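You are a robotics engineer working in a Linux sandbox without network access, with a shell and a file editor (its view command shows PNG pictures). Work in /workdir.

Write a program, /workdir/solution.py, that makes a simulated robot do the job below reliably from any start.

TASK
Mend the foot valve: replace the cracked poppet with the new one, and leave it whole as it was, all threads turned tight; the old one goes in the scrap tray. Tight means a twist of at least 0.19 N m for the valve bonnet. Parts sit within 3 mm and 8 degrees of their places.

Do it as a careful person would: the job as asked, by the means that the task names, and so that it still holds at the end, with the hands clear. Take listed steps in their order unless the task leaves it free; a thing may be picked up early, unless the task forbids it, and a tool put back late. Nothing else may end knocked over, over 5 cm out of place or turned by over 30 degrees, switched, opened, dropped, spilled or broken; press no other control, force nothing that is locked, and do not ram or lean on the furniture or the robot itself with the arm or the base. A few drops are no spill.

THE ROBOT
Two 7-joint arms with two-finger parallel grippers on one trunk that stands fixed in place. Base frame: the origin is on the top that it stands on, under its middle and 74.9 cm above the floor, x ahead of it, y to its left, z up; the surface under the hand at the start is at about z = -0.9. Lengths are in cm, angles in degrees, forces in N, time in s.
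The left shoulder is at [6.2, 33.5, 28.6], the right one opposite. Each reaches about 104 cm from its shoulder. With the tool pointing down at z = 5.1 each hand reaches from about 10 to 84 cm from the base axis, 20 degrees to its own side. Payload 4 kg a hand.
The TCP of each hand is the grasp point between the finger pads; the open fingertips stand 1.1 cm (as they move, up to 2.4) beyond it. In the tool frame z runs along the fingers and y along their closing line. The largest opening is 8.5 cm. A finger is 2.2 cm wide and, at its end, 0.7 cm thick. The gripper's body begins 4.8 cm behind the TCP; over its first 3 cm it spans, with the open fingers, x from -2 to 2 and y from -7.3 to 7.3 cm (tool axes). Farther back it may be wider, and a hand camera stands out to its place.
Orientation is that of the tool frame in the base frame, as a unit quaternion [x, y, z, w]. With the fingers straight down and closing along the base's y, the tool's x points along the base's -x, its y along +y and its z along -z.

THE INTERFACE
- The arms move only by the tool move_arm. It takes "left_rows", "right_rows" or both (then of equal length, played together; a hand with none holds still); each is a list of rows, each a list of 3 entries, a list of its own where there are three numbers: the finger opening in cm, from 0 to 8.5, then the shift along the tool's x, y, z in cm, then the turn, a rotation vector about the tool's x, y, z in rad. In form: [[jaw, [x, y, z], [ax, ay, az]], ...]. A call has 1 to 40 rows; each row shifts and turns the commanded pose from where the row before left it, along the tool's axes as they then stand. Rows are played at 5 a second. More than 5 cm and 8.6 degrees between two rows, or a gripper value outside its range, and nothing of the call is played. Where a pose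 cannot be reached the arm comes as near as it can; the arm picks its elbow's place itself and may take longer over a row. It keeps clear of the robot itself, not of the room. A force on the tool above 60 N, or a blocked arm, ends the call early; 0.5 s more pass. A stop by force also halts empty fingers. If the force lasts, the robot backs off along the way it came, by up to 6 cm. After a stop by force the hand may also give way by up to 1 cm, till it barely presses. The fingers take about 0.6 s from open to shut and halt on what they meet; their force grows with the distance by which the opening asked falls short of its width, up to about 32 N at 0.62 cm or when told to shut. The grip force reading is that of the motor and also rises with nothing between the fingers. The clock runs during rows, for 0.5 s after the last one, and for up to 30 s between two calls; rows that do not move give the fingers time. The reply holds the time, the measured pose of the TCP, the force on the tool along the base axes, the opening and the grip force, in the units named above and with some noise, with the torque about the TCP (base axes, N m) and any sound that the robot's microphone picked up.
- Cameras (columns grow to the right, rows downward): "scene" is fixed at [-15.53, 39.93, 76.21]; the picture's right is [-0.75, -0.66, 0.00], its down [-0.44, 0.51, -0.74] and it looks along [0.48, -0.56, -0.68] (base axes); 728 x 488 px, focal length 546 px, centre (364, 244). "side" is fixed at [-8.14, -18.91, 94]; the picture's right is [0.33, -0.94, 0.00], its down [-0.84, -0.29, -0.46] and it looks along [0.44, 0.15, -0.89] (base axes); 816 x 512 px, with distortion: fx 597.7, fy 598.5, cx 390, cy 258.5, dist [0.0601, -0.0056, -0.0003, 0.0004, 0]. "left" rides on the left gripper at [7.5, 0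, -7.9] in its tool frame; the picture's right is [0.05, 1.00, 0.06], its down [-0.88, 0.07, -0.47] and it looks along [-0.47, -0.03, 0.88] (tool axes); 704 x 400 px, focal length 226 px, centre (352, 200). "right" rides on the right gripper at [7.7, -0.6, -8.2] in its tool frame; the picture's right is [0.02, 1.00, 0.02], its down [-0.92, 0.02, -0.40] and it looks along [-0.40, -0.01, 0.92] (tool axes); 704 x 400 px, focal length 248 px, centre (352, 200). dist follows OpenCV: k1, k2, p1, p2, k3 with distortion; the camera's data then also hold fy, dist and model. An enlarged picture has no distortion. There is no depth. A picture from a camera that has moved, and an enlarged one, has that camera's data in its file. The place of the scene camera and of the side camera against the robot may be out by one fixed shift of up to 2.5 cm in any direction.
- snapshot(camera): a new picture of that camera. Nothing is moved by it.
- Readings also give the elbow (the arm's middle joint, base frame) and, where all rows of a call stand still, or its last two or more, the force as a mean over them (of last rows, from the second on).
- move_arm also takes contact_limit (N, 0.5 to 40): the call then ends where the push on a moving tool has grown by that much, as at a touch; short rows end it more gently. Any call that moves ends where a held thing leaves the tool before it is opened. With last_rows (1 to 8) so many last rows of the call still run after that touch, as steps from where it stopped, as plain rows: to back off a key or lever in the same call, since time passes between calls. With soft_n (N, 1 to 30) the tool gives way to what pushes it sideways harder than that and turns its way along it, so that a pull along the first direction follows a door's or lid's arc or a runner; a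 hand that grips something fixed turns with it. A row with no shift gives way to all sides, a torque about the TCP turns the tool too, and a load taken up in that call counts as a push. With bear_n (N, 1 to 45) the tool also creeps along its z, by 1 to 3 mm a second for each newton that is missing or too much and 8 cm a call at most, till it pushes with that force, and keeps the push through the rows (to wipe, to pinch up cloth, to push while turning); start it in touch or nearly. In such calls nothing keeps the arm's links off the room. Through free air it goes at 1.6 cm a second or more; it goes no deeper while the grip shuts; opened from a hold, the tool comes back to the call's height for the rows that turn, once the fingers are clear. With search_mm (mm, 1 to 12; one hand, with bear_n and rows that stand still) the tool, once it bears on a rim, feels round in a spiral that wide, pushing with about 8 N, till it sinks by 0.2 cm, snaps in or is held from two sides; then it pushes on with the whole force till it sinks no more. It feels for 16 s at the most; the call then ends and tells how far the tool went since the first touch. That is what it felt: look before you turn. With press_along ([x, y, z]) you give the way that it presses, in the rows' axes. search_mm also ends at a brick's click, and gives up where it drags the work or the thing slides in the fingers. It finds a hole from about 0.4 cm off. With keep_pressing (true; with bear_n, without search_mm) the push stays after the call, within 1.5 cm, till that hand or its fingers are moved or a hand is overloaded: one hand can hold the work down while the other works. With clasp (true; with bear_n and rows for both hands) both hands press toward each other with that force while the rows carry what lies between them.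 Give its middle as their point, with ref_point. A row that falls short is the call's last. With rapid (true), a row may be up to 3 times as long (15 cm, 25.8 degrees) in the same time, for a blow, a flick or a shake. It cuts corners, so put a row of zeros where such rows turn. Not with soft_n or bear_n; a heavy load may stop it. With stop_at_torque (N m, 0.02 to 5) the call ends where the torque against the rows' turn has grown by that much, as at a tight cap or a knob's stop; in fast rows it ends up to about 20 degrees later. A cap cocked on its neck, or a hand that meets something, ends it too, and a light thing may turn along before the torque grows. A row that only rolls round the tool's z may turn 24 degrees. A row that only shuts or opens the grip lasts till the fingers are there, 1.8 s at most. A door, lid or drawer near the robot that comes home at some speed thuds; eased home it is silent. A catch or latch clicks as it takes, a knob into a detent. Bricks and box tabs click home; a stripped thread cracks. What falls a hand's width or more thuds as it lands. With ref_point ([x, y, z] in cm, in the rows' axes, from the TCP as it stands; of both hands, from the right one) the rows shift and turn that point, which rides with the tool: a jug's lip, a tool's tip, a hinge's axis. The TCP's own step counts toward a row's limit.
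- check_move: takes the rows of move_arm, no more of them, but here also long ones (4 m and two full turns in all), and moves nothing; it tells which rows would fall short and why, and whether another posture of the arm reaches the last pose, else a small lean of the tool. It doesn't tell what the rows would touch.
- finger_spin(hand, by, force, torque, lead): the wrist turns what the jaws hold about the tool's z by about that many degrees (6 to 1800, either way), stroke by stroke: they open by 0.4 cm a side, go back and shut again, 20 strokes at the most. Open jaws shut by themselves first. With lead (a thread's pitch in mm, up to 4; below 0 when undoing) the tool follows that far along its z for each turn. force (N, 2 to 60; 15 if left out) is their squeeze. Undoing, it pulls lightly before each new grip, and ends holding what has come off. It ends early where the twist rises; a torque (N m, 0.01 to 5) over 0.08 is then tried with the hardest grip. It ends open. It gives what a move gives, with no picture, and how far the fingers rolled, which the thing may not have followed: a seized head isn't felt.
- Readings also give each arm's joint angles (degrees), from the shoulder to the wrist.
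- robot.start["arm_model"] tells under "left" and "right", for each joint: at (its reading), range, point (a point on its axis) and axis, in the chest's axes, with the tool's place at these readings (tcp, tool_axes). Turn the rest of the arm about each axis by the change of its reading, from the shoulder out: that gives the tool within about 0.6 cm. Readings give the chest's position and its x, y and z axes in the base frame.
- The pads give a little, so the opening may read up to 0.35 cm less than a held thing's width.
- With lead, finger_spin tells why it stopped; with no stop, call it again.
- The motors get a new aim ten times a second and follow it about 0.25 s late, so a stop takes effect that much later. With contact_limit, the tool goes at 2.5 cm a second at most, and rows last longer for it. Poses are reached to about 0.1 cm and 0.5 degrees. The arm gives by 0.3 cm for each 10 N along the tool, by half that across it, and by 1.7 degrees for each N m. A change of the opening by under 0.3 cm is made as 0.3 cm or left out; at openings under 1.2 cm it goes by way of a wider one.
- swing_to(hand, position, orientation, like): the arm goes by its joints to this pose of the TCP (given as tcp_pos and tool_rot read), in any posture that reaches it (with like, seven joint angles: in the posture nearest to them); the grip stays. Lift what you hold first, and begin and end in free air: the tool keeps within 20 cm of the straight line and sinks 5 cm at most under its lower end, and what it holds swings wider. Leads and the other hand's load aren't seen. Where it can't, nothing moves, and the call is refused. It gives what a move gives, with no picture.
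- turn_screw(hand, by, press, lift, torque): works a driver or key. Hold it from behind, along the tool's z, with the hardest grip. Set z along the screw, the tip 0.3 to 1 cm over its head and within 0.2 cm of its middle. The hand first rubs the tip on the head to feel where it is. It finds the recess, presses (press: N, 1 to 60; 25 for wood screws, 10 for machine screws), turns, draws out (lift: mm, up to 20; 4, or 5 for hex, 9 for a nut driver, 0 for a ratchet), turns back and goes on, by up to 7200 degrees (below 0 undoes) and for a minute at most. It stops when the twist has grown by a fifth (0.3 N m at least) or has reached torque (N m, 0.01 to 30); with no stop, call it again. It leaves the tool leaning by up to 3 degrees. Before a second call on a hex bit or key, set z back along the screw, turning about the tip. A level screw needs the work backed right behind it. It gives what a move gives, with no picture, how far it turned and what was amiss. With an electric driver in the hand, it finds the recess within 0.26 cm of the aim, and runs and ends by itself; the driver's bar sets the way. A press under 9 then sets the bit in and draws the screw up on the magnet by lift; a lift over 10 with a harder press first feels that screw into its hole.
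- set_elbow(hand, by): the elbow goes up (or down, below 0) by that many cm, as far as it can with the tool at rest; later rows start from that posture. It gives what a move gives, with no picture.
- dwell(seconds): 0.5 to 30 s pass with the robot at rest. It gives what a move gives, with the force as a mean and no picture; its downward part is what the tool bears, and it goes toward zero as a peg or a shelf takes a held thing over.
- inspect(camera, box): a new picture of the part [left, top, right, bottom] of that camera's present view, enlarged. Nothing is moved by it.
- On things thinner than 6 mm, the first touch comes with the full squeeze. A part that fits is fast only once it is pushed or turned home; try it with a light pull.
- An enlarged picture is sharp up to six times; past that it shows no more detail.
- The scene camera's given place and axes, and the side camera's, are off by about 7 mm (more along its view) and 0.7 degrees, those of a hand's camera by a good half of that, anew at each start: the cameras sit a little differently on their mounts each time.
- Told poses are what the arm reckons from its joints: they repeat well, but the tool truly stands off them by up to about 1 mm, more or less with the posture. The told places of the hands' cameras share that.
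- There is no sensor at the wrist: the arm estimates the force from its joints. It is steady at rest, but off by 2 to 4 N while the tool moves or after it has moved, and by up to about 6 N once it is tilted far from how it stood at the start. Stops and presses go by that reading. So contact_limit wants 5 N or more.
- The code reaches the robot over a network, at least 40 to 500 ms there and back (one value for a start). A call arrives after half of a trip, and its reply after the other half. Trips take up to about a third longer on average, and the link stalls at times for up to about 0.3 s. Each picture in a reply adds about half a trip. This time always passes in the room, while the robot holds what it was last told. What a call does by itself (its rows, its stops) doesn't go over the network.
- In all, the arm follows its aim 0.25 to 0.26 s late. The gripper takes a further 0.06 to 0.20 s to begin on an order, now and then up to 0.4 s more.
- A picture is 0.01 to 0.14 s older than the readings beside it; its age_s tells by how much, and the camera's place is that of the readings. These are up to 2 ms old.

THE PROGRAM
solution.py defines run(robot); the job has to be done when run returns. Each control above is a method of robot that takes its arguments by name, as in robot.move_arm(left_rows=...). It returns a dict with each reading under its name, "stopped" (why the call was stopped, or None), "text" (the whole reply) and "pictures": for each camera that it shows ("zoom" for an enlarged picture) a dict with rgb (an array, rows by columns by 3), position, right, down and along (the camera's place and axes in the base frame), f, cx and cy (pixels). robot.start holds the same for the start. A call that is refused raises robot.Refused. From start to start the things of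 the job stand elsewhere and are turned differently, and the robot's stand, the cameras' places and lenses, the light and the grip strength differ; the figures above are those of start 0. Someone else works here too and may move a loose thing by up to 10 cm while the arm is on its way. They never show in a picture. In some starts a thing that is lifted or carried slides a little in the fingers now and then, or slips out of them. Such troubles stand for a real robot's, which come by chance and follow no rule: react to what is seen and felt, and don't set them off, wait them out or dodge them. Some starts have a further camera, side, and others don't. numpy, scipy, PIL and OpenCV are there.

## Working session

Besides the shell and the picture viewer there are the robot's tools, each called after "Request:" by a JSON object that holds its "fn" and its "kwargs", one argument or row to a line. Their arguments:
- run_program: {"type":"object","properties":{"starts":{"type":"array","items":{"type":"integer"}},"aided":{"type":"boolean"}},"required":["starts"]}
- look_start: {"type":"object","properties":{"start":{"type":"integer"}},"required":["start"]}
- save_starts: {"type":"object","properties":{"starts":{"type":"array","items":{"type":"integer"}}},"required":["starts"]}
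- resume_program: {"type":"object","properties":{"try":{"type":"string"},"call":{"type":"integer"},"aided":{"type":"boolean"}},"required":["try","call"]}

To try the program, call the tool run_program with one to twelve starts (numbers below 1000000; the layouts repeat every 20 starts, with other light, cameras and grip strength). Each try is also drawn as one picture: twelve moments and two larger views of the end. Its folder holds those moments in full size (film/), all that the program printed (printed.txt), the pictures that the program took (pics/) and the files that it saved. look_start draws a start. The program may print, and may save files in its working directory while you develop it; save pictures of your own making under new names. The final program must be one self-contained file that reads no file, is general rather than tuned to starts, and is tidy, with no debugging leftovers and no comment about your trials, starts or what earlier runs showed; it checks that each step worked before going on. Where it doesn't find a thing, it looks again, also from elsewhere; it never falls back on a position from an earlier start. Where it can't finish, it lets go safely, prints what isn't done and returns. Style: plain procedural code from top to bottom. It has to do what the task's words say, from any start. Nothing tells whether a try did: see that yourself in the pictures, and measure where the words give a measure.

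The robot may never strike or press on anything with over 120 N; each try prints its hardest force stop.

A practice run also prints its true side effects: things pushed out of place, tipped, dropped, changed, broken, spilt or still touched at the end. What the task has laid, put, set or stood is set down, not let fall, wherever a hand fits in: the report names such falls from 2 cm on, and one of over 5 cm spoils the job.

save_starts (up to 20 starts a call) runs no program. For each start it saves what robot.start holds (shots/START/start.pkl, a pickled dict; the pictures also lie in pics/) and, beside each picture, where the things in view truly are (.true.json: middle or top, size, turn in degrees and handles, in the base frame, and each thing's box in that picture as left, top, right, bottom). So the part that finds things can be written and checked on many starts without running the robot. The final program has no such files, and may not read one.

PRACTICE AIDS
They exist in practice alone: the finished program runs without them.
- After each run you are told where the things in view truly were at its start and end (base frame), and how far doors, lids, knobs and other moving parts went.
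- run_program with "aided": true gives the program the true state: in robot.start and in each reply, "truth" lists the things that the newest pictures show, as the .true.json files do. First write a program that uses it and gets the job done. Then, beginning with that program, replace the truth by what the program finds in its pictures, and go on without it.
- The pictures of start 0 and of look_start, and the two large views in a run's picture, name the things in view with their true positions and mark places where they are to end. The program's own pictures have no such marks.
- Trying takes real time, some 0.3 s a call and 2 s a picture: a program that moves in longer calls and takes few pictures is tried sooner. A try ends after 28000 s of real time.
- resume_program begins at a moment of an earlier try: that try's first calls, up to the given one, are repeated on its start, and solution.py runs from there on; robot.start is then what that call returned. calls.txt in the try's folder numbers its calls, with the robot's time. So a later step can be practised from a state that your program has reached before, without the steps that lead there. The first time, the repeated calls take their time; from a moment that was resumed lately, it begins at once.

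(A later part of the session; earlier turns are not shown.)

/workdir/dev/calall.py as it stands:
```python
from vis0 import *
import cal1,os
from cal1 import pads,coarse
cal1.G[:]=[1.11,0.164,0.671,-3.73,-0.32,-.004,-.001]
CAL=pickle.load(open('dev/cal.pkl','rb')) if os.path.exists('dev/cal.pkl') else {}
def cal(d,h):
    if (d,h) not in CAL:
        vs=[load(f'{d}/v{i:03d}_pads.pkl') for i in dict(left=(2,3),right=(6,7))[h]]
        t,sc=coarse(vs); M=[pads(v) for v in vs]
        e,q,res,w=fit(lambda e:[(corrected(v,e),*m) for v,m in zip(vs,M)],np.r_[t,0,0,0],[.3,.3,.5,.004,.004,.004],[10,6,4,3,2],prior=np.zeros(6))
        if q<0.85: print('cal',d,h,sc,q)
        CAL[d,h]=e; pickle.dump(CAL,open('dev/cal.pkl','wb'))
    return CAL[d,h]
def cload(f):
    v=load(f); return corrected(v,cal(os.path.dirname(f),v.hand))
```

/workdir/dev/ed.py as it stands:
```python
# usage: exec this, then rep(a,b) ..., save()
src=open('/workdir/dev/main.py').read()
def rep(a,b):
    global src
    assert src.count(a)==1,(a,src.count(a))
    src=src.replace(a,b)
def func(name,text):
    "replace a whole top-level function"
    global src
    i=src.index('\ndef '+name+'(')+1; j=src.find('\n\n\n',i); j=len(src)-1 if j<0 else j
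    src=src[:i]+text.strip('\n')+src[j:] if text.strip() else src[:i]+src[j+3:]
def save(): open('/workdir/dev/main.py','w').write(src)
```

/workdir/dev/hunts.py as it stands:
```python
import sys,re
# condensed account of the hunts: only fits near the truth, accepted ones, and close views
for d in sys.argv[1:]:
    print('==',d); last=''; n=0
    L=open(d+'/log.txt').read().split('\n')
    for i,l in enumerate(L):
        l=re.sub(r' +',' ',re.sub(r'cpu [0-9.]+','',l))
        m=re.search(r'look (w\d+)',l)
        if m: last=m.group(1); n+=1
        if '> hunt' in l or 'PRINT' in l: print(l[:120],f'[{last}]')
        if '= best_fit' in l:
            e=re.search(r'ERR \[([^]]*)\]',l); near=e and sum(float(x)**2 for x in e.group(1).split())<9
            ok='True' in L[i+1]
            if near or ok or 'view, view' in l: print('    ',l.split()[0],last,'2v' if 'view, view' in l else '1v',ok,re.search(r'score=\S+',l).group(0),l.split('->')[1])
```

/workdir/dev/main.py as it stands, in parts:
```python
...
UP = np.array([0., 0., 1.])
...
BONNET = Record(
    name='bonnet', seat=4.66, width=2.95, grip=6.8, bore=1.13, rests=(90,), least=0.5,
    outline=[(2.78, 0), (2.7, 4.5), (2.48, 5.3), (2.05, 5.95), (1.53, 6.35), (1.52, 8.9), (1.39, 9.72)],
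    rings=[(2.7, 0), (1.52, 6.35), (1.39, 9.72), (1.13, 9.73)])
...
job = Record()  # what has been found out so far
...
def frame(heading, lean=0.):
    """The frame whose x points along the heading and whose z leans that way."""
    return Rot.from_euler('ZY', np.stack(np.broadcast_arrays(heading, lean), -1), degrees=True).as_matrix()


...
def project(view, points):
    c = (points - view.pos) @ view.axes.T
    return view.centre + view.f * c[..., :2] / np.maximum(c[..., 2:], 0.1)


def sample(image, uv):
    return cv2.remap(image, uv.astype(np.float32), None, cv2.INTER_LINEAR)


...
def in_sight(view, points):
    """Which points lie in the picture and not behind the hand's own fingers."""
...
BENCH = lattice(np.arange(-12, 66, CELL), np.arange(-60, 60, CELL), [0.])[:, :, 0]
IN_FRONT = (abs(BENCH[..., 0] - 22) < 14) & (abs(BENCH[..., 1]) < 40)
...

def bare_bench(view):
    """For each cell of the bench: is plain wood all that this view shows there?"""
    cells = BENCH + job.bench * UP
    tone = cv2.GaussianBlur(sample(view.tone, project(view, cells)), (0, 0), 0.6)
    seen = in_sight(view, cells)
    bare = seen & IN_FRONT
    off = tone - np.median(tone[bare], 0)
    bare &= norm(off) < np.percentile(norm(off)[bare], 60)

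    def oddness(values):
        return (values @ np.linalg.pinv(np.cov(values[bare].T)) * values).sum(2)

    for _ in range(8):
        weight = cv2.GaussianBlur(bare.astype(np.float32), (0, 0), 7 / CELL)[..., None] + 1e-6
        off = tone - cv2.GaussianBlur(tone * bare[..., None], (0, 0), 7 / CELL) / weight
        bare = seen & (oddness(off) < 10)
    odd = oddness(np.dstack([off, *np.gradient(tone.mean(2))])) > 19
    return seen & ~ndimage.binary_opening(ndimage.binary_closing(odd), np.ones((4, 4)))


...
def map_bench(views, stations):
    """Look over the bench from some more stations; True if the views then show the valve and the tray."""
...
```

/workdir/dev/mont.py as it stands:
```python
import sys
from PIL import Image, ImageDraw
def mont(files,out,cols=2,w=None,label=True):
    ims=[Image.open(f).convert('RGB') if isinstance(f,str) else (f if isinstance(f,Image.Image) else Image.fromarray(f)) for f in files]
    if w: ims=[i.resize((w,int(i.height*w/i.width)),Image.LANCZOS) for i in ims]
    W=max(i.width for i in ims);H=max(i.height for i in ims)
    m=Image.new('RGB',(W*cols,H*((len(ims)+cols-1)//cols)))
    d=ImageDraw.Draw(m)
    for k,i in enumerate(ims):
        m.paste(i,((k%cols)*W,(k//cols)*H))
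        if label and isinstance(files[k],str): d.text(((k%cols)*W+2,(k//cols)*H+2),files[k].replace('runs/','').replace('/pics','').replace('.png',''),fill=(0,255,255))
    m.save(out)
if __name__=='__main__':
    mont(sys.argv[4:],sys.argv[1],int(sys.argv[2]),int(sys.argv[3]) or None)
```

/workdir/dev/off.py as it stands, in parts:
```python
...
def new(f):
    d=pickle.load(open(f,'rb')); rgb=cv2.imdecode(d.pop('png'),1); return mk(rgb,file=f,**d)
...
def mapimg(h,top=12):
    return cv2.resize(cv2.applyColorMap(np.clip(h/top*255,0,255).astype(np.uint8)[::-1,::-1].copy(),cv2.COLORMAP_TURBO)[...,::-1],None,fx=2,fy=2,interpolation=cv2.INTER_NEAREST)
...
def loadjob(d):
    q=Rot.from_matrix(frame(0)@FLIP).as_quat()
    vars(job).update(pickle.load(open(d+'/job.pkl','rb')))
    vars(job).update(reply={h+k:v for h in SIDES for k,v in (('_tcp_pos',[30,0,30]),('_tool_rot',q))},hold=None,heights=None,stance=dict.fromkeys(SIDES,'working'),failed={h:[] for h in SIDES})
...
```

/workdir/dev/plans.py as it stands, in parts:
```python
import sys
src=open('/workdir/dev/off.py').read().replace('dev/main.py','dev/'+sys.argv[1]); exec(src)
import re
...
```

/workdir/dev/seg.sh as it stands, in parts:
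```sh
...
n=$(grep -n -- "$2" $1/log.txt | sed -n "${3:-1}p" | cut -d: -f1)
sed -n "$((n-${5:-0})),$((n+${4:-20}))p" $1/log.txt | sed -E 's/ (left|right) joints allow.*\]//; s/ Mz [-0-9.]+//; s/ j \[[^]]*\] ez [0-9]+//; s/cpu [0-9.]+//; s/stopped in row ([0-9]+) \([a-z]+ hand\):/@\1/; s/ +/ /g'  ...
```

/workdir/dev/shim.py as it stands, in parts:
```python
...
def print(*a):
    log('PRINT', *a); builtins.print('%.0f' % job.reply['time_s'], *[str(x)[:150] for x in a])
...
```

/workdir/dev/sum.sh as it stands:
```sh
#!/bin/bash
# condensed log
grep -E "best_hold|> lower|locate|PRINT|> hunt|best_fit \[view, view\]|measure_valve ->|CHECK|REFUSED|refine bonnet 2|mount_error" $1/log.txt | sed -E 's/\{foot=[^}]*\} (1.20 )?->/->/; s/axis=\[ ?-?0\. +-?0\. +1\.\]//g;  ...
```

View /tmp/m.png

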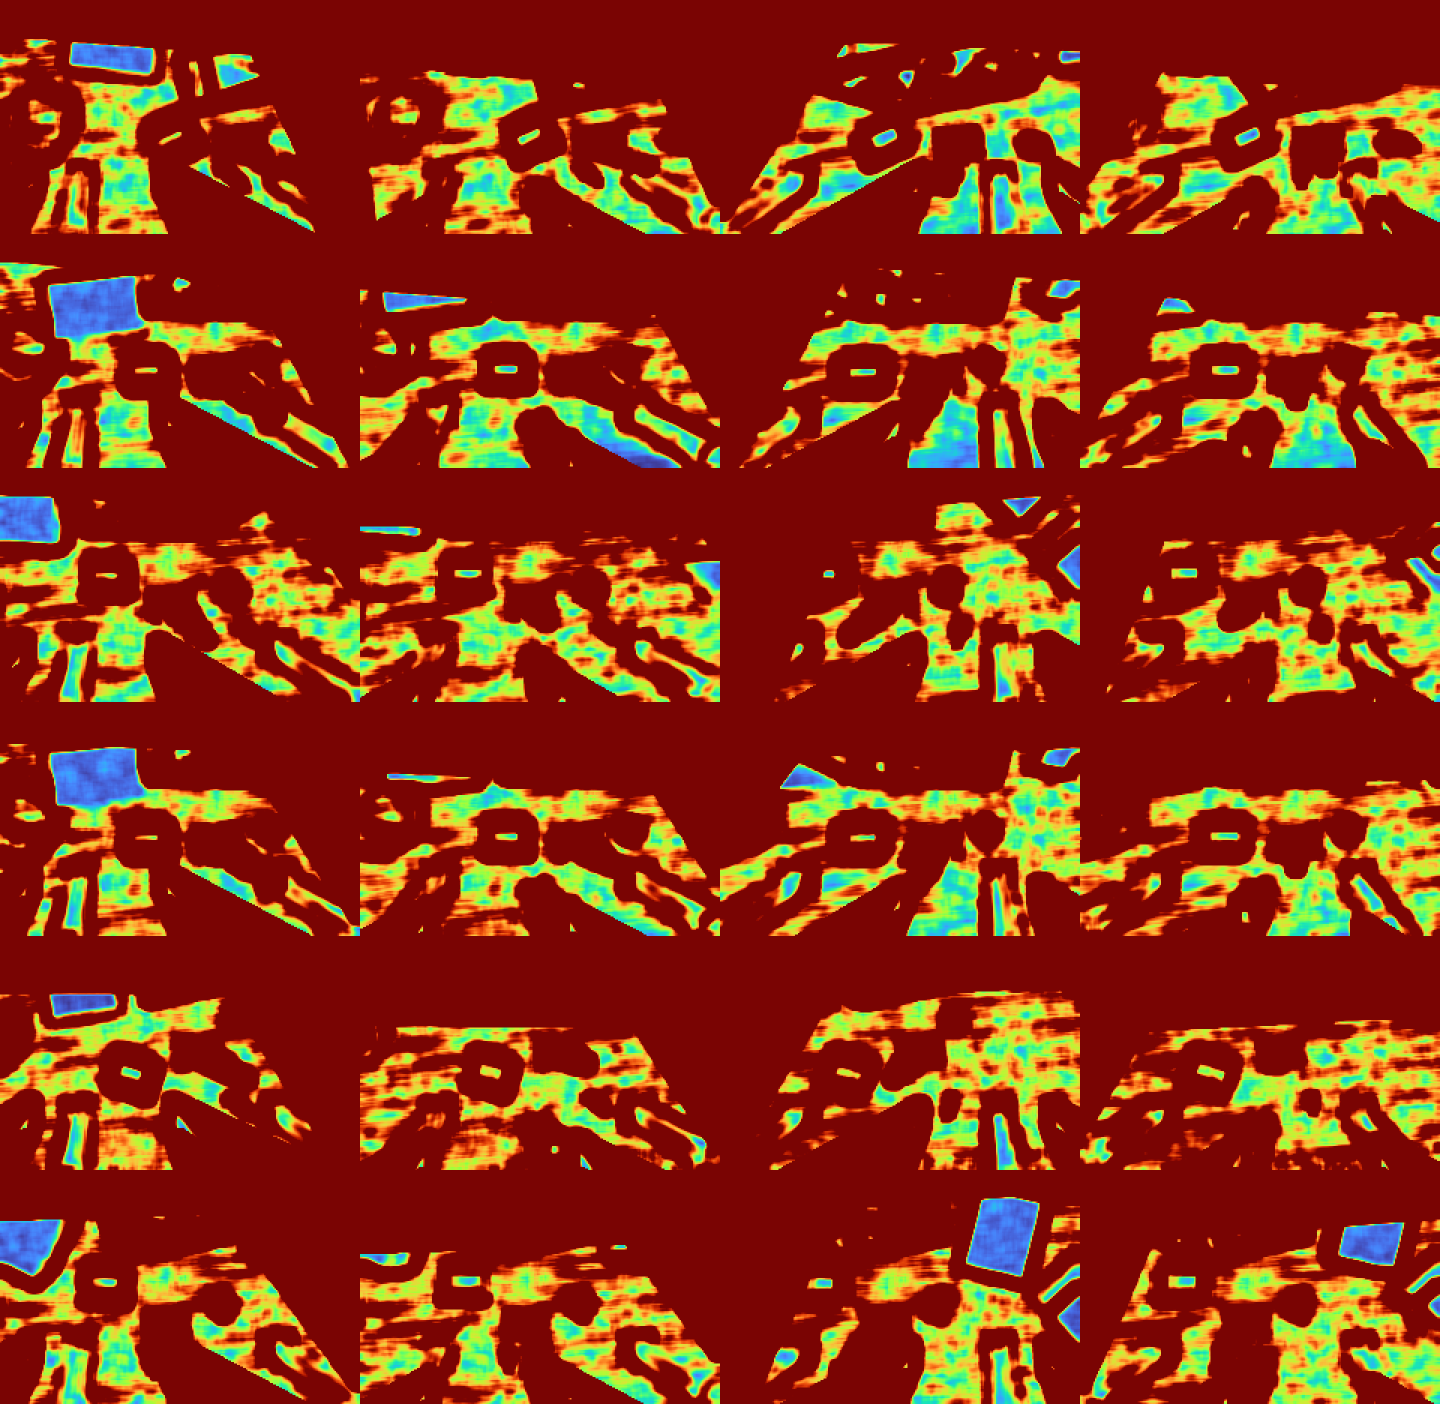

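```bash
cd /workdir && cat > /tmp/e6.py <<'E'
exec(open('/workdir/dev/ed.py').read())
rep('''def bare_bench(view):''','''def without_grain(view):
    """The cells where a view shows something smooth, such as a carton, whatever its colour."""
    cells = BENCH + job.bench * UP
    light, seen = sample(cv2.GaussianBlur(view.tone.mean(2), (0, 0), 1), project(view, cells)), in_sight(view, cells)
    grain = ndimage.uniform_filter(abs(cv2.GaussianBlur(light, (0, 0), 0.8) - cv2.GaussianBlur(light, (0, 0), 1.6)), 7)
    smooth = seen & (BENCH[..., 0] > 22) & (grain < 0.36 * np.percentile(grain[seen & IN_FRONT], 25))
    return ndimage.maximum_filter(ndimage.minimum_filter(smooth, 3), 15)


def bare_bench(view):''')
rep('''    seen = in_sight(view, cells)
    bare = seen & IN_FRONT''','''    seen = in_sight(view, cells) & ~without_grain(view)
    bare = seen & IN_FRONT''')
save()
E
python /tmp/e6.py; cat > dev/cover.py <<'E'
exec(open('/workdir/dev/off.py').read())
ims=[]
for d in sys.argv[1:]:
    loadjob(d); T={}; job.bench=job.valve[2]=-0.5; job.size=1
    vs=[new(f) for f in sorted(glob.glob(d+'/w*map_bench.pkl'))]
    for v in vs:
        for x in v.truth:
            if 'centre' in x: T[x['name']]=x
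    overviews=lambda s:[]
    ok=map_bench(vs,[]); print(d[9:],ok,'%.2f'%BONNET.place.score,end='; ')
    im=mapimg(np.maximum(job.clutter,job.fixed),20).copy()
    for n,x in T.items():
        if 'carton' in n or 'block' in n or 'leaf' in n:
            c=np.array(x['centre']); s=np.array(x['size'])/2
            P=np.array([c+frame(x['yaw'])@(s*[a,b,0]) for a,b in((1,1),(1,-1),(-1,-1),(-1,1))])
            uv=np.column_stack([(60-P[:,1])*4,(66-P[:,0])*4]).astype(np.int32); cv2.polylines(im,[uv],True,(255,255,255),2)
    cv2.putText(im,d[5:],(5,300),0,0.7,(255,255,255),2); ims.append(cv2.resize(im,None,fx=0.55,fy=0.55,interpolation=cv2.INTER_AREA))
ims+=[ims[0]*0]*(-len(ims)%6)
cv2.imwrite('/tmp/maps.png',np.vstack([np.hstack(ims[i:i+6]) for i in range(0,len(ims),6)])[...,::-1])
E
time python dev/cover.py runs/01[4567]_*
```

```text
start10 True 0.66; start12 True 0.59; start13 True 0.67; start14 True 0.54; start16 True 0.61; start2 True 0.72; start5 True 0.67; start9 True 0.59; start101 True 0.69; start103 True 0.76; start104 True 0.75; start107 True 0.63; start108 True 0.64; start110 True 0.58; start111 True 0.59; start114 True 0.57; start115 True 0.61; start117 True 0.62; start118 True 0.60; start119 True 0.59; start200 True 0.60; start201 True 0.69; start202 True 0.64; start203 True 0.74; start204 True 0.65; start205 True 0.69; start206 True 0.45; start207 True 0.53; start208 True 0.66; start209 True 0.59; start210 True 0.67; start211 True 0.68; start212 True 0.58; start213 True 0.65; start214 True 0.67; start215 True 0.58; start216 True 0.46; start217 True 0.70; start218 True 0.68; start219 True 0.60; start222 True 0.66; start229 True 0.63; 
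real	1m3.139s
user	1m3.277s
sys	0m0.196s
```

View /tmp/maps.png

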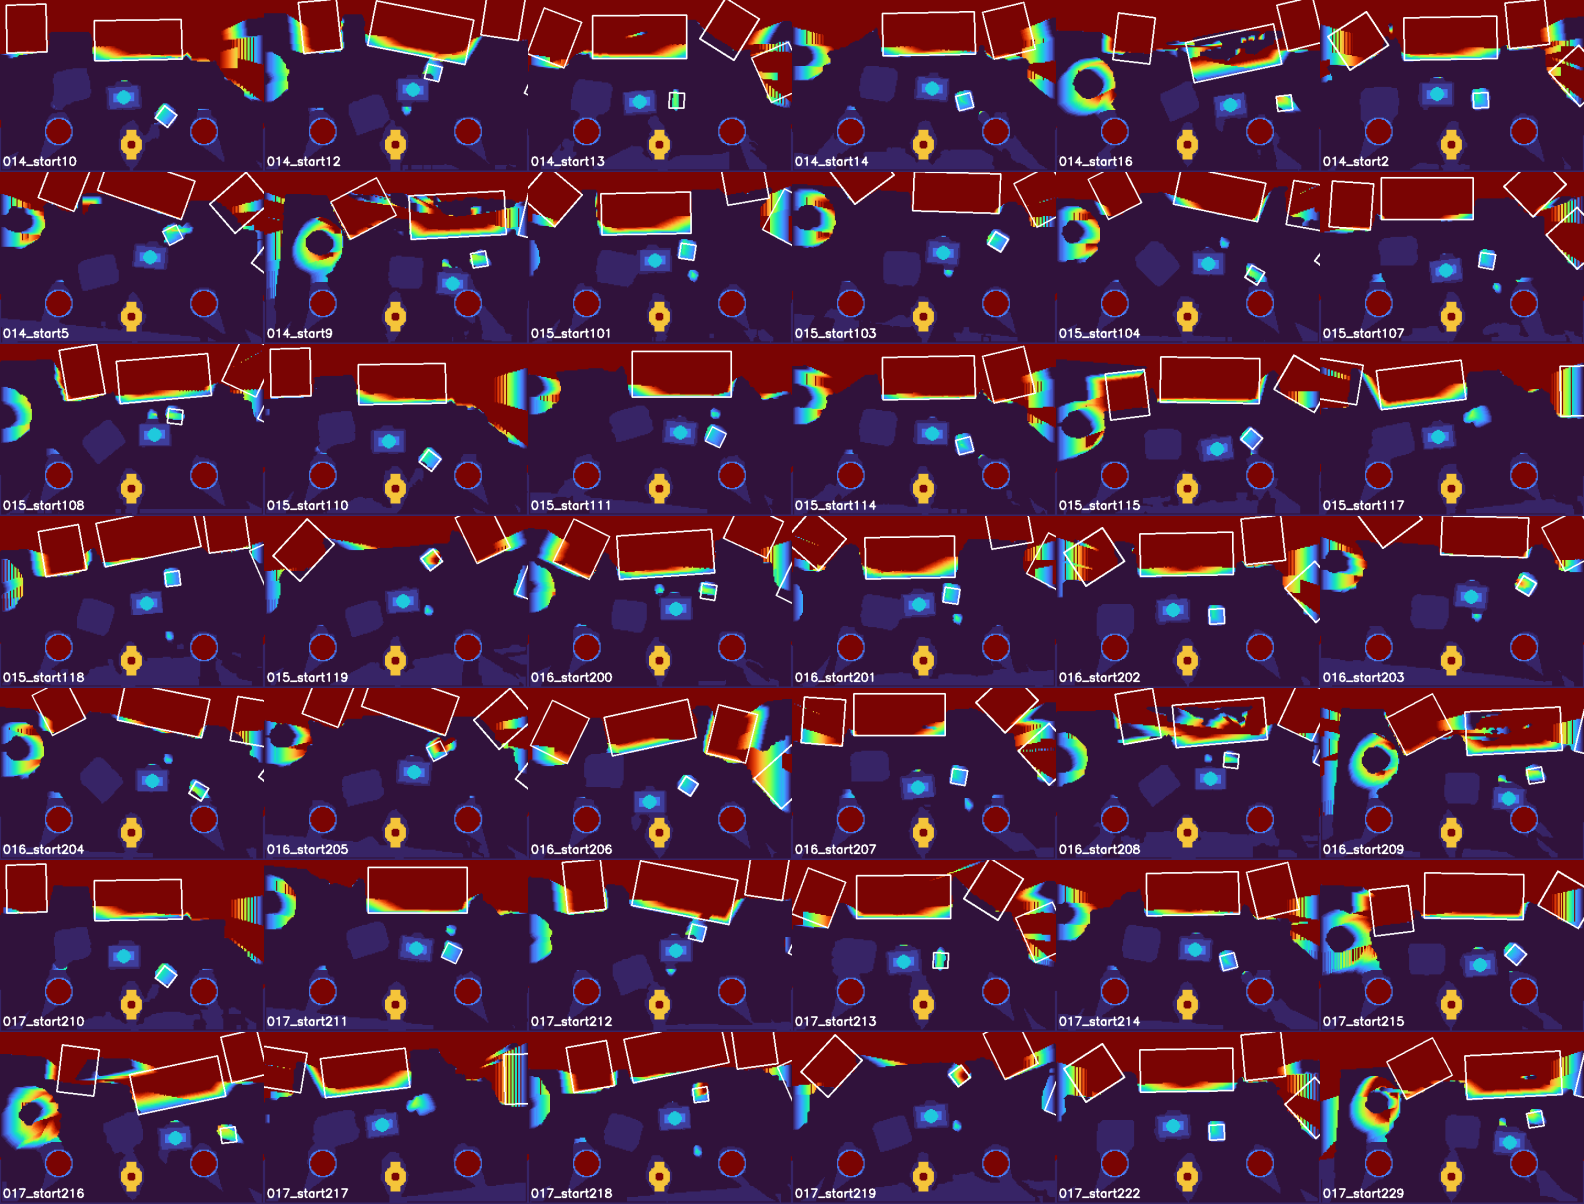

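```bash
cd /workdir && cat > /tmp/e7.py <<'E'
exec(open('/workdir/dev/ed.py').read())
rep('''    seen = in_sight(view, cells) & ~without_grain(view)
''','''    seen = in_sight(view, cells) & in_sight(view, cells + [4, 0, 0]) & ~without_grain(view)
''')
rep('''    return seen & ~ndimage.binary_opening(ndimage.binary_closing(odd), np.ones((4, 4)))
''','''    bare = seen & ~ndimage.binary_opening(ndimage.binary_closing(odd), np.ones((4, 4)))
    return bare & ndimage.maximum_filter(ndimage.binary_propagation(BENCH[..., 0] < 30, mask=seen & ~odd), 7)
''')
save()
E
python /tmp/e7.py; python dev/cover.py runs/01[4567]_* >/dev/null
```

```text
(no output)
```

View /tmp/maps.png

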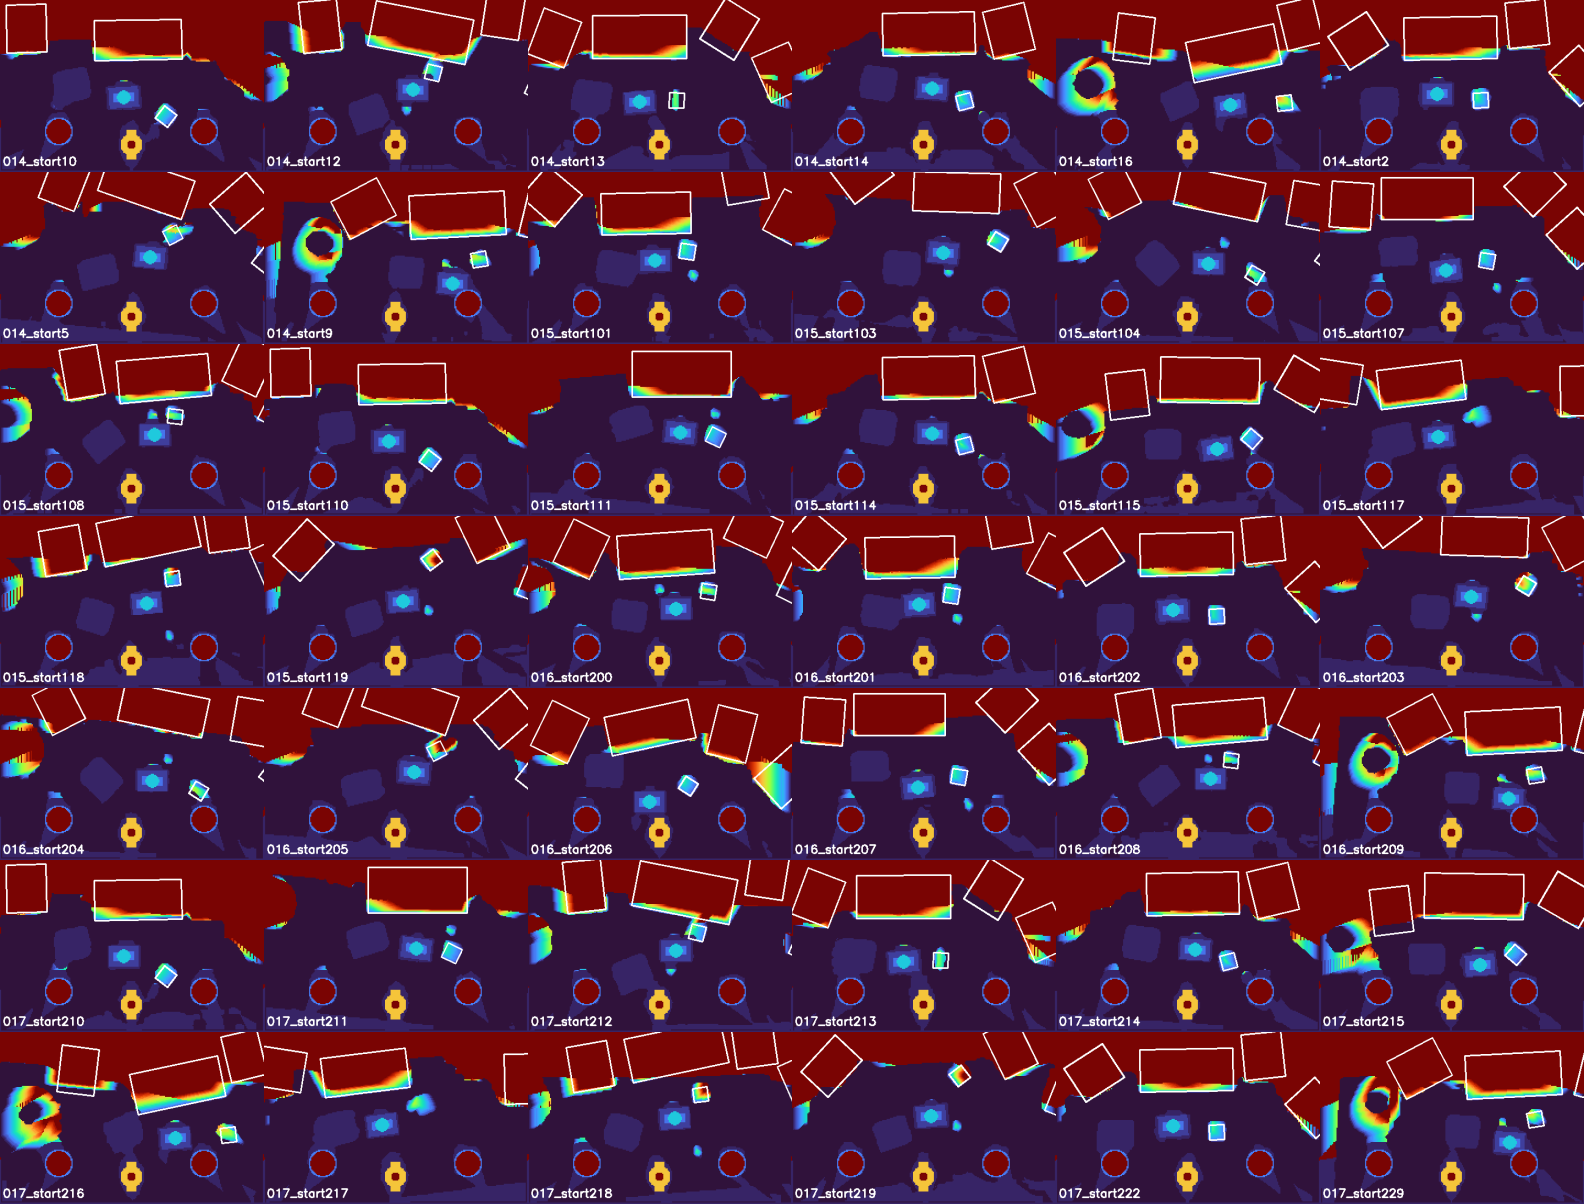

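```bash
cd /workdir; python dev/hunts.py runs/017_start216 | sed -E 's/ +/ /g' | sed -n '/750.5/,$p' | cut -c1-170 | head -8; dev/sum.sh runs/017_start216 170 | sed -n '/^ 8[0-9][0-9]/p' | head -6; python dev/hunts.py runs/017_start213 runs/017_start219 runs/017_start222 | sed -E 's/ +/ /g' | awk '/^==/{print;f=0} /DROP new poppet|DROP cracked poppet at \[20/{f=1} f' | cut -c1-175 | awk '/^==/{n=0} n++<13'
```

```text
 750.5 PRINT Trying again: stopped in row 18 (left hand): the force on the tool passed its limit at 60 N (the readings a [w063]
 751.5 > hunt spring [w063]
 756.9 w066 1v True score=0.28} {foot=[29.52 11.7 -0.56] axis=[ 0.28 -0.04 0.96] score=0.59} TRUTH [25.4, 6.8, 1.0] tilt 90 ERR [ 4.47 4.84 -0.35]
 776.0 w068 2v False score=0.59} {foot=[29.96 11.94 -0.34] axis=[0.06 0.02 1. ] score=0.37} 
 781.7 w072 1v True score=0.56} {foot=[25.26 7.54 1.25] axis=[ 0.5 -0.86 0.12] score=0.60} TRUTH [25.4, 6.8, 1.0] tilt 90 ERR [ 0.49 -0.35 0.4 ]
 800.9 w074 2v True score=0.60} {foot=[25.97 5.69 0.97] axis=[-0.44 0.9 -0.01] score=0.59} TRUTH [25.4, 6.8, 1.0] tilt 90 ERR [ 0.01 0.02 -0.05]
 842.1 PRINT Trying again: the right hand met something on its way down [w075]
 853.4 PRINT Trying again: the right hand met something on its way down [w075]
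 800.9 = best_fit [view, view] spring -> {foot=[25.97 5.69 0.97] axis=[-0.44 0.9 -0.01] score=0.59} TRUTH [25.4, 6.8, 1.0] tilt 90 ERR [ 0.01 0.02 -0.05]
 800.9 = best_hold spring valve -> hold(right h116 l35 s-55 tcp[24.8 8.04 2.75]) strain 8.4
 817.9 = locate right spring -> {foot=[26.08 5.46 0.98] axis=[-0.41 0.91 0. ] score=0.63} TRUTH [25.4, 6.8, 1.0] tilt 90 ERR [ 0.16 -0.18 -0.02]
 842.1 PRINT Trying again: the right hand met something on its way down
 853.4 PRINT Trying again: the right hand met something on its way down
 865.0 PRINT Trying again: the right hand met something on its way down
== runs/017_start213
 529.6 PRINT Trying again: DROP new poppet at [20. 9. 21.] [w039]
 531.1 > hunt new poppet [w039]
 537.9 w041 2v False score=0.36} {foot=[17.91 7.3 3.23] axis=[0.58 0.5 0.65] score=0.36} TRUTH [5.7, 1.0, 1.2] tilt 103 ERR [14.24 8.04 4.31]
 553.7 w048 1v True score=0.51} {foot=[6.78 4.51 1.61] axis=[-0.26 -0.94 -0.23] score=0.63} TRUTH [5.7, 1.0, 1.2] tilt 103 ERR [ 0.16 0.22 -0.39]
 580.7 w050 2v False score=0.63} {foot=[6.59 4.38 1.8 ] axis=[-0.27 -0.94 -0.23] score=0.31} TRUTH [5.7, 1.0, 1.2] tilt 103 ERR [-0.06 0.1 -0.19]
 590.1 w053 1v True score=0.29} {foot=[6.99 4.65 1.96] axis=[-0.27 -0.94 -0.23] score=0.61} TRUTH [5.7, 1.0, 1.2] tilt 103 ERR [ 0.35 0.36 -0.03]
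 602.5 w055 2v False score=0.61} {foot=[6.66 4.36 1.87] axis=[-0.28 -0.93 -0.23] score=0.49} TRUTH [5.7, 1.0, 1.2] tilt 103 ERR [-0.01 0.08 -0.13]
 686.8 w102 1v True score=0.57} {foot=[17.63 6.88 1.49] axis=[0.48 0.57 0.66] score=0.51} TRUTH [5.7, 1.0, 1.2] tilt 103 ERR [13.63 7.9 2.6 ]
 705.6 w104 2v False score=0.51} {foot=[19.95 8.6 6.99] axis=[ 0.06 0.04 -1. ] score=0.45} TRUTH [5.7, 1.0, 1.2] tilt 103 ERR [14.48 7.74 2.29]
 713.4 w105 1v True score=0.51} {foot=[18.26 6.93 2.12] axis=[0.45 0.6 0.66] score=0.51} TRUTH [5.7, 1.0, 1.2] tilt 103 ERR [14.13 8.05 3.23]
 727.1 w107 2v False score=0.51} {foot=[20.06 8.73 7.15] axis=[ 0.03 -0.02 -1. ] score=0.47} TRUTH [5.7, 1.0, 1.2] tilt 103 ERR [14.48 7.66 2.44]
 940.9 PRINT STUCK new poppet valve the new poppet can't be found [w230]
== runs/017_start219
 533.6 PRINT Trying again: DROP new poppet at [25. -7. 18.] [w048]
 534.8 > hunt new poppet [w048]
 543.3 w052 1v False score=0.51} {foot=[ 24.02 -11.41 -0.7 ] axis=[0.02 0. 1. ] score=0.48} TRUTH [24.0, -10.7, 2.6] tilt 21 ERR [ 0.08 -0.7 0.23]
 577.4 w076 1v False score=0.42} {foot=[ 23.18 -12.42 -1.55] axis=[0.19 0.5 0.85] score=0.49} TRUTH [24.0, -10.7, 2.6] tilt 21 ERR [-0.16 0.04 -1.16]
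 622.3 w102 1v False score=0.45} {foot=[ 23.1 -12.18 -0.68] axis=[0.56 0.39 0.73] score=0.51} TRUTH [24.0, -10.7, 2.6] tilt 21 ERR [ 1.06 -0.11 -0.69]
 622.3 w117 1v True score=0.36} {foot=[21.41 10.87 -0.32] axis=[-0.01 -0. 1. ] score=0.73} TRUTH [24.0, -10.7, 2.6] tilt 21 ERR [-2.61 21.57 0.61]
 657.1 w119 2v False score=0.73} {foot=[20.97 11. -0.52] axis=[-0. 0. 1.] score=0.69} TRUTH [24.0, -10.7, 2.6] tilt 21 ERR [-3.04 21.71 0.4 ]
 687.1 w135 1v True score=0.55} {foot=[24.81 -1.68 0.64] axis=[ 0.62 -0.39 0.68] score=0.51} TRUTH [24.0, -10.7, 2.6] tilt 21 ERR [3. 7.65 0.44]
 704.4 w137 2v False score=0.51} {foot=[28.27 -3.44 6.24] axis=[-0.29 -0.05 -0.96] score=0.56} TRUTH [24.0, -10.7, 2.6] tilt 21 ERR [3.26 7.09 0.26]
 711.7 w142 1v True score=0.48} {foot=[25.31 -2.01 1.53] axis=[ 0.59 -0.44 0.67] score=0.51} TRUTH [24.0, -10.7, 2.6] tilt 21 ERR [3.4 7.12 1.3 ]
 728.9 w144 2v False score=0.51} {foot=[28.38 -3.57 6.49] axis=[-0.28 0.03 -0.96] score=0.56} TRUTH [24.0, -10.7, 2.6] tilt 21 ERR [3.38 7.23 0.51]
 735.9 w150 1v False score=0.41} {foot=[ 26.43 -13.87 4.22] axis=[-0.53 0.82 -0.23] score=0.41} TRUTH [24.0, -10.7, 2.6] tilt 21 ERR [ 0.58 -0.28 0.81]
== runs/017_start222
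 522.2 PRINT Trying again: DROP cracked poppet at [20. 24. 19.] [w036]
 523.6 > hunt cracked poppet [w036]
 536.2 w040 1v False score=0.32} {foot=[18.86 26.79 1.89] axis=[ 0.01 -0.97 -0.24] score=0.28} TRUTH [21.5, 22.7, 2.2] tilt 64 ERR [-2.6 0.7 -1.16]
 536.2 w053 1v True score=0.40} {foot=[22.15 5.96 1.76] axis=[-0.43 -0.87 -0.25] score=0.42} TRUTH [21.5, 22.7, 2.2] tilt 64 ERR [ -0.86 -19.77 -1.31]
 575.4 w055 2v False score=0.42} {foot=[22.2 6.45 3.35] axis=[-0.13 -0.96 -0.26] score=0.21} TRUTH [21.5, 22.7, 2.2] tilt 64 ERR [ 0.23 -19.59 0.24]
 583.6 w056 1v True score=0.37} {foot=[22.79 6.53 3.2 ] axis=[-0.56 -0.76 -0.31] score=0.43} TRUTH [21.5, 22.7, 2.2] tilt 64 ERR [ -0.68 -18.84 -0.09]
 597.9 w058 2v False score=0.43} {foot=[22.19 7.02 3.01] axis=[-0.89 -0.38 -0.23] score=0.24} TRUTH [21.5, 22.7, 2.2] tilt 64 ERR [ -2.43 -17.02 -0.01]
 671.5 w104 1v True score=0.41} {foot=[19.17 7.8 -0.25] axis=[ 0.68 -0.32 0.65] score=0.45} TRUTH [21.5, 22.7, 2.2] tilt 64 ERR [ 0.06 -16.03 -0.16]
 689.7 w106 2v False score=0.45} {foot=[22.46 8.95 2.55] axis=[ 0.11 -0.71 0.7 ] score=0.33} TRUTH [21.5, 22.7, 2.2] tilt 64 ERR [ 1.33 -16.23 2.79]
 698.0 w111 1v True score=0.50} {foot=[20.5 5.37 1. ] axis=[0.6 0.34 0.73] score=0.49} TRUTH [21.5, 22.7, 2.2] tilt 64 ERR [ 1.09 -16.15 1.33]
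 717.3 w113 2v False score=0.49} {foot=[21.25 8.58 2.13] axis=[ 0.51 -0.58 0.64] score=0.37} TRUTH [21.5, 22.7, 2.2] tilt 64 ERR [ 1.52 -16.12 2.17]
 724.6 w120 1v True score=0.31} {foot=[19.52 7.83 0.06] axis=[ 0.66 -0.34 0.67] score=0.47} TRUTH [21.5, 22.7, 2.2] tilt 64 ERR [ 0.31 -16.05 0.21]
```

```bash
cd /workdir && F='s/ (left|right) joints allow.*\]//; s/ Mz [-0-9.]+//; s/cpu [0-9.]+//; s/ F \[[^]]*\]//; s/ +/ /g'; n=$(grep -n "fell short" runs/017_start229/log.txt | head -1 | cut -d: -f1); sed -n "$((n-12)),$((n+62))p" runs/017_start229/log.txt | grep -v -E "look w|refine|is_it" | sed -E "$F" | cut -c1-250 | awk '/CHECK/{if(c++>1)next} !/CHECK/{c=0} 1'; grep -A8 "locate right spring" runs/017_start216/log.txt | tail -7 | sed -E "$F"
```

```text
 954.7 . move l 1 [23.12, 8.99, 6.95] h-67/l40 o 2.49 j [-102, -53, -145, 96, -14, 76, 29] ez 53
 955.6 . move l 1 [22.97, 8.99, 7.05] h-67/l40 o 2.49 j [-102, -52, -145, 97, -14, 76, 29] ez 53
 956.4 . move l 15 7 [23.06, 9.02, 3.16] h-67/l40 o 2.49 j [-102, -57, -146, 96, -16, 72, 29] ez 51 stopped in row 14 (left hand): TOUCH
 959.9 . move l 6 7 [23.1, 8.89, 2.24] h-67/l40 o 2.49 j [-102, -58, -146, 96, -16, 72, 29] ez 50
 961.8 . move l 1 [23.08, 8.85, 2.16] h-67/l40 o 1.16 j [-102, -58, -146, 96, -16, 72, 29] ez 50
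 963.0 . move l 7 14 [23.03, 8.97, 5.21] h-67/l40 o 1.16 j [-101, -55, -145, 96, -15, 75, 29] ez 52
 965.1 . move l 9 [23.08, 8.99, 18.4] h-67/l40 o 1.16 j [-99, -41, -140, 92, -8, 91, 29] ez 59
 967.5 > put_down valve
 967.5 CHECK left hand would fall short: row 5 (row 5: the arm would meet the robot's body; short by 2.5 cm and 24.0 degrees; another posture of the arm reaches the last pose)
 967.5 CHECK left hand would fall short: row 5 (row 5: the arm would meet the robot's body; short by 2.2 cm and 21.0 degrees; another posture of the arm reaches the last pose)
 967.5 . move l 23 [32.26, -0.32, 25.24] h13/l-60 o 1.13 j [-56, -39, -125, 112, 40, 49, -117] ez 60 left hand out of reach, approached as far as the arm can: row 20 (row 20: the arm would meet the robot's body; short by 0.3 cm and 3.0 degrees)
 974.0 PRINT Trying again: the left hand fell short
 974.0 > back_off
 974.0 > put_down valve
 974.0 CHECK left hand would fall short: row 3, 4, 5 (row 3: joint 3, 7 at its end (1 is at the shoulder); short by 2.7 cm and 9.0 degrees; another posture of the arm reaches the last pose)
 974.0 CHECK left hand would fall short: row 3, 4, 5 (row 3: joint 3, 7 at its end (1 is at the shoulder); short by 1.7 cm and 6.0 degrees; another posture of the arm reaches the last pose)
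 974.0 . move l 22 [30.38, -20.53, 18.32] h-60/l-63 o 1.13 j [-80, -43, -133, 130, 15, -50, -37] ez 58
 980.3 . move l 19 9 [30.45, -20.7, 9.04] h-60/l-63 o 1.13 j [-83, -59, -138, 129, 6, -63, -39] ez 49
 984.8 > lower hold(left h-67 l40 s-63 tcp[23.05 8.96 2.14] foot[-4.53 0. -4.68]) {cost=30.51 tcp=[ 30.44 -20.67 5.61] turn=h-60/l-63 place={foot=[ 31.5 -22.5 -0.55] axis=[ 0. -0. 1.]}}
 984.8 . move l 30 6 [30.61, -20.8, 5.77] h-60/l-63 o 1.13 j [-84, -66, -140, 128, 3, -67, -40] ez 45 stopped in row 26 (left hand): TOUCH
 990.6 . move l 8 6 [30.48, -20.84, 5.76] h-60/l-63 o 1.13 j [-84, -66, -139, 128, 3, -67, -40] ez 45 stopped in row 4 (left hand): TOUCH
 992.2 = lower -> True 
 992.2 . move l 1 [30.55, -20.78, 5.75] h-60/l-63 o 2.55 j [-83, -66, -139, 128, 3, -66, -40] ez 45
 993.2 . move l 5 [30.58, -20.76, 9.79] h-60/l-63 o 2.55 j [-83, -59, -137, 129, 8, -62, -40] ez 49
 994.9 = locate left new poppet {foot=[ 31.54 -22.67 -0.55] axis=[ 0. -0. 1.]} 1.20 -> {foot=[ 31.58 -22.64 -0.55] axis=[0. 0. 1.] score=0.68} TRUTH [31.6, -22.6, 2.9] tilt 0 ERR [-0.02 -0.04 0.02]
 994.9 > pick_up new poppet valve
 994.9 = best_hold new poppet valve -> hold(left h-135 l0 s0 tcp[ 31.58 -22.64 5.92] foot[ 0. 0. -6.47]) strain 0.6
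 994.9 . move l 18 [31.54, -22.69, 14.28] h-135/l0 o 2.55 j [-98, -54, -136, 60, 145, -76, -88] ez 52
1001.2 . move l 9 9 [31.56, -22.67, 9.74] h-135/l0 o 2.55 j [-98, -57, -137, 63, 143, -71, -87] ez 51
1003.6 = locate left new poppet {foot=[ 31.58 -22.64 -0.55] axis=[0. 0. 1.] score=0.68} 1.20 -> {foot=[ 31.54 -22.61 -0.54] axis=[0. 0. 1.] score=0.71} TRUTH [31.6, -22.6, 2.9] tilt 0 ERR [-0.06 -0.01 0.03]
1003.6 . move l 1 [31.57, -22.5, 9.82] h-135/l0 o 2.55 j [-98, -57, -137, 63, 143, -71, -86] ez 51
1004.8 . move l 1 [31.48, -22.69, 9.74] h-135/l-0 o 2.55 j [-98, -57, -137, 63, 143, -72, -86] ez 51
1005.6 . move l 1 [31.61, -22.56, 9.92] h-135/l-0 o 2.55 j [-98, -57, -137, 63, 143, -72, -86] ez 51
1006.5 . move l 12 7 [31.54, -22.67, 5.88] h-135/l0 o 2.55 j [-98, -60, -138, 65, 141, -67, -86] ez 49
1009.5 . move l 1 [31.55, -22.68, 5.93] h-135/l0 o 1.16 j [-98, -60, -138, 65, 141, -67, -86] ez 49
1010.8 . move l 7 14 [31.55, -22.56, 8.91] h-135/l-0 o 1.16 j [-98, -57, -136, 64, 141, -70, -85] ez 50
1012.8 . move l 7 [31.57, -22.61, 18.36] h-135/l-0 o 1.16 j [-99, -52, -135, 56, 145, -82, -89] ez 53
1014.9 > put_down valve
1014.9 . swin r 0 [12.18, -60.29, 35.64] h-33/l-0 o 2.55 j [24, -33, 61, 103, 28, 93, 1] ez 64
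1023.8 CHECK left hand would fall short: row 4, 5, 6, 7 (row 4: joint 6, 7 at its end (1 is at the shoulder); short by 1.6 cm and 12.0 degrees; another posture of the arm reaches the last pose)
1023.8 CHECK left hand would fall short: row 4, 5, 6, 7 (row 4: joint 6, 7 at its end (1 is at the shoulder); short by 2.1 cm and 17.0 degrees; another posture of the arm reaches the last pose)
1023.8 PRINT Trying again: the left hand finds no way
1023.8 > back_off
1023.8 . move l 26 [37.72, 29.9, 42.15] h0/l-0 o 1.16 j [-107, -25, -73, 83, 155, -102, -150] ez 66
1031.6 REFUSED swing_to it found no way there; nothing moved
1031.6 PRINT Keeping the posture: it found no way there; nothing moved
1031.6 > put_down valve
1031.6 CHECK left hand would fall short: row 3, 4, 5, 6, 7, 8 (row 3: joint 6, 7 at its end (1 is at the shoulder); short by 0.6 cm and 1.0 degrees; another posture of the arm reaches the last pose)
1031.6 CHECK left hand would fall short: row 3, 4, 5, 6, 7, 8 (row 3: joint 6, 7 at its end (1 is at the shoulder); short by 1.2 cm and 1.0 degrees; another posture of the arm reaches the last pose)
 819.0 . move r 1 [24.98, 7.83, 6.53] h114/l35 o 3.44 j [67, 57, -20, 75, 33, 84, 16] ez 51 stops so far: 1, the hardest at 60 N
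 819.8 . move r 11 7 [24.94, 7.85, 2.84] h114/l36 o 3.48 j [68, 61, -19, 74, 34, 81, 15] ez 49 stops so far: 1, the hardest at 60 N
 822.7 . move r 1 [24.91, 7.91, 2.95] h114/l35 o 2.32 j [68, 61, -19, 75, 34, 81, 14] ez 49 stops so far: 1, the hardest at 60 N
 828.3 . move r 7 14 [25.11, 7.78, 5.64] h114/l35 o 2.32 j [67, 58, -19, 75, 33, 83, 15] ez 51 stops so far: 1, the hardest at 60 N
 830.3 . move r 7 [25.01, 7.84, 15.64] h114/l35 o 2.32 j [67, 50, -20, 71, 31, 94, 20] ez 55 stops so far: 1, the hardest at 60 N
 832.3 > put_down valve
 832.3 . move r 16 [33.51, 14.8, 15.79] h60/l-55 o 2.32 j [55, 32, -6, 133, -4, -40, 5] ez 64 stops so far: 1, the hardest at 60 N
```

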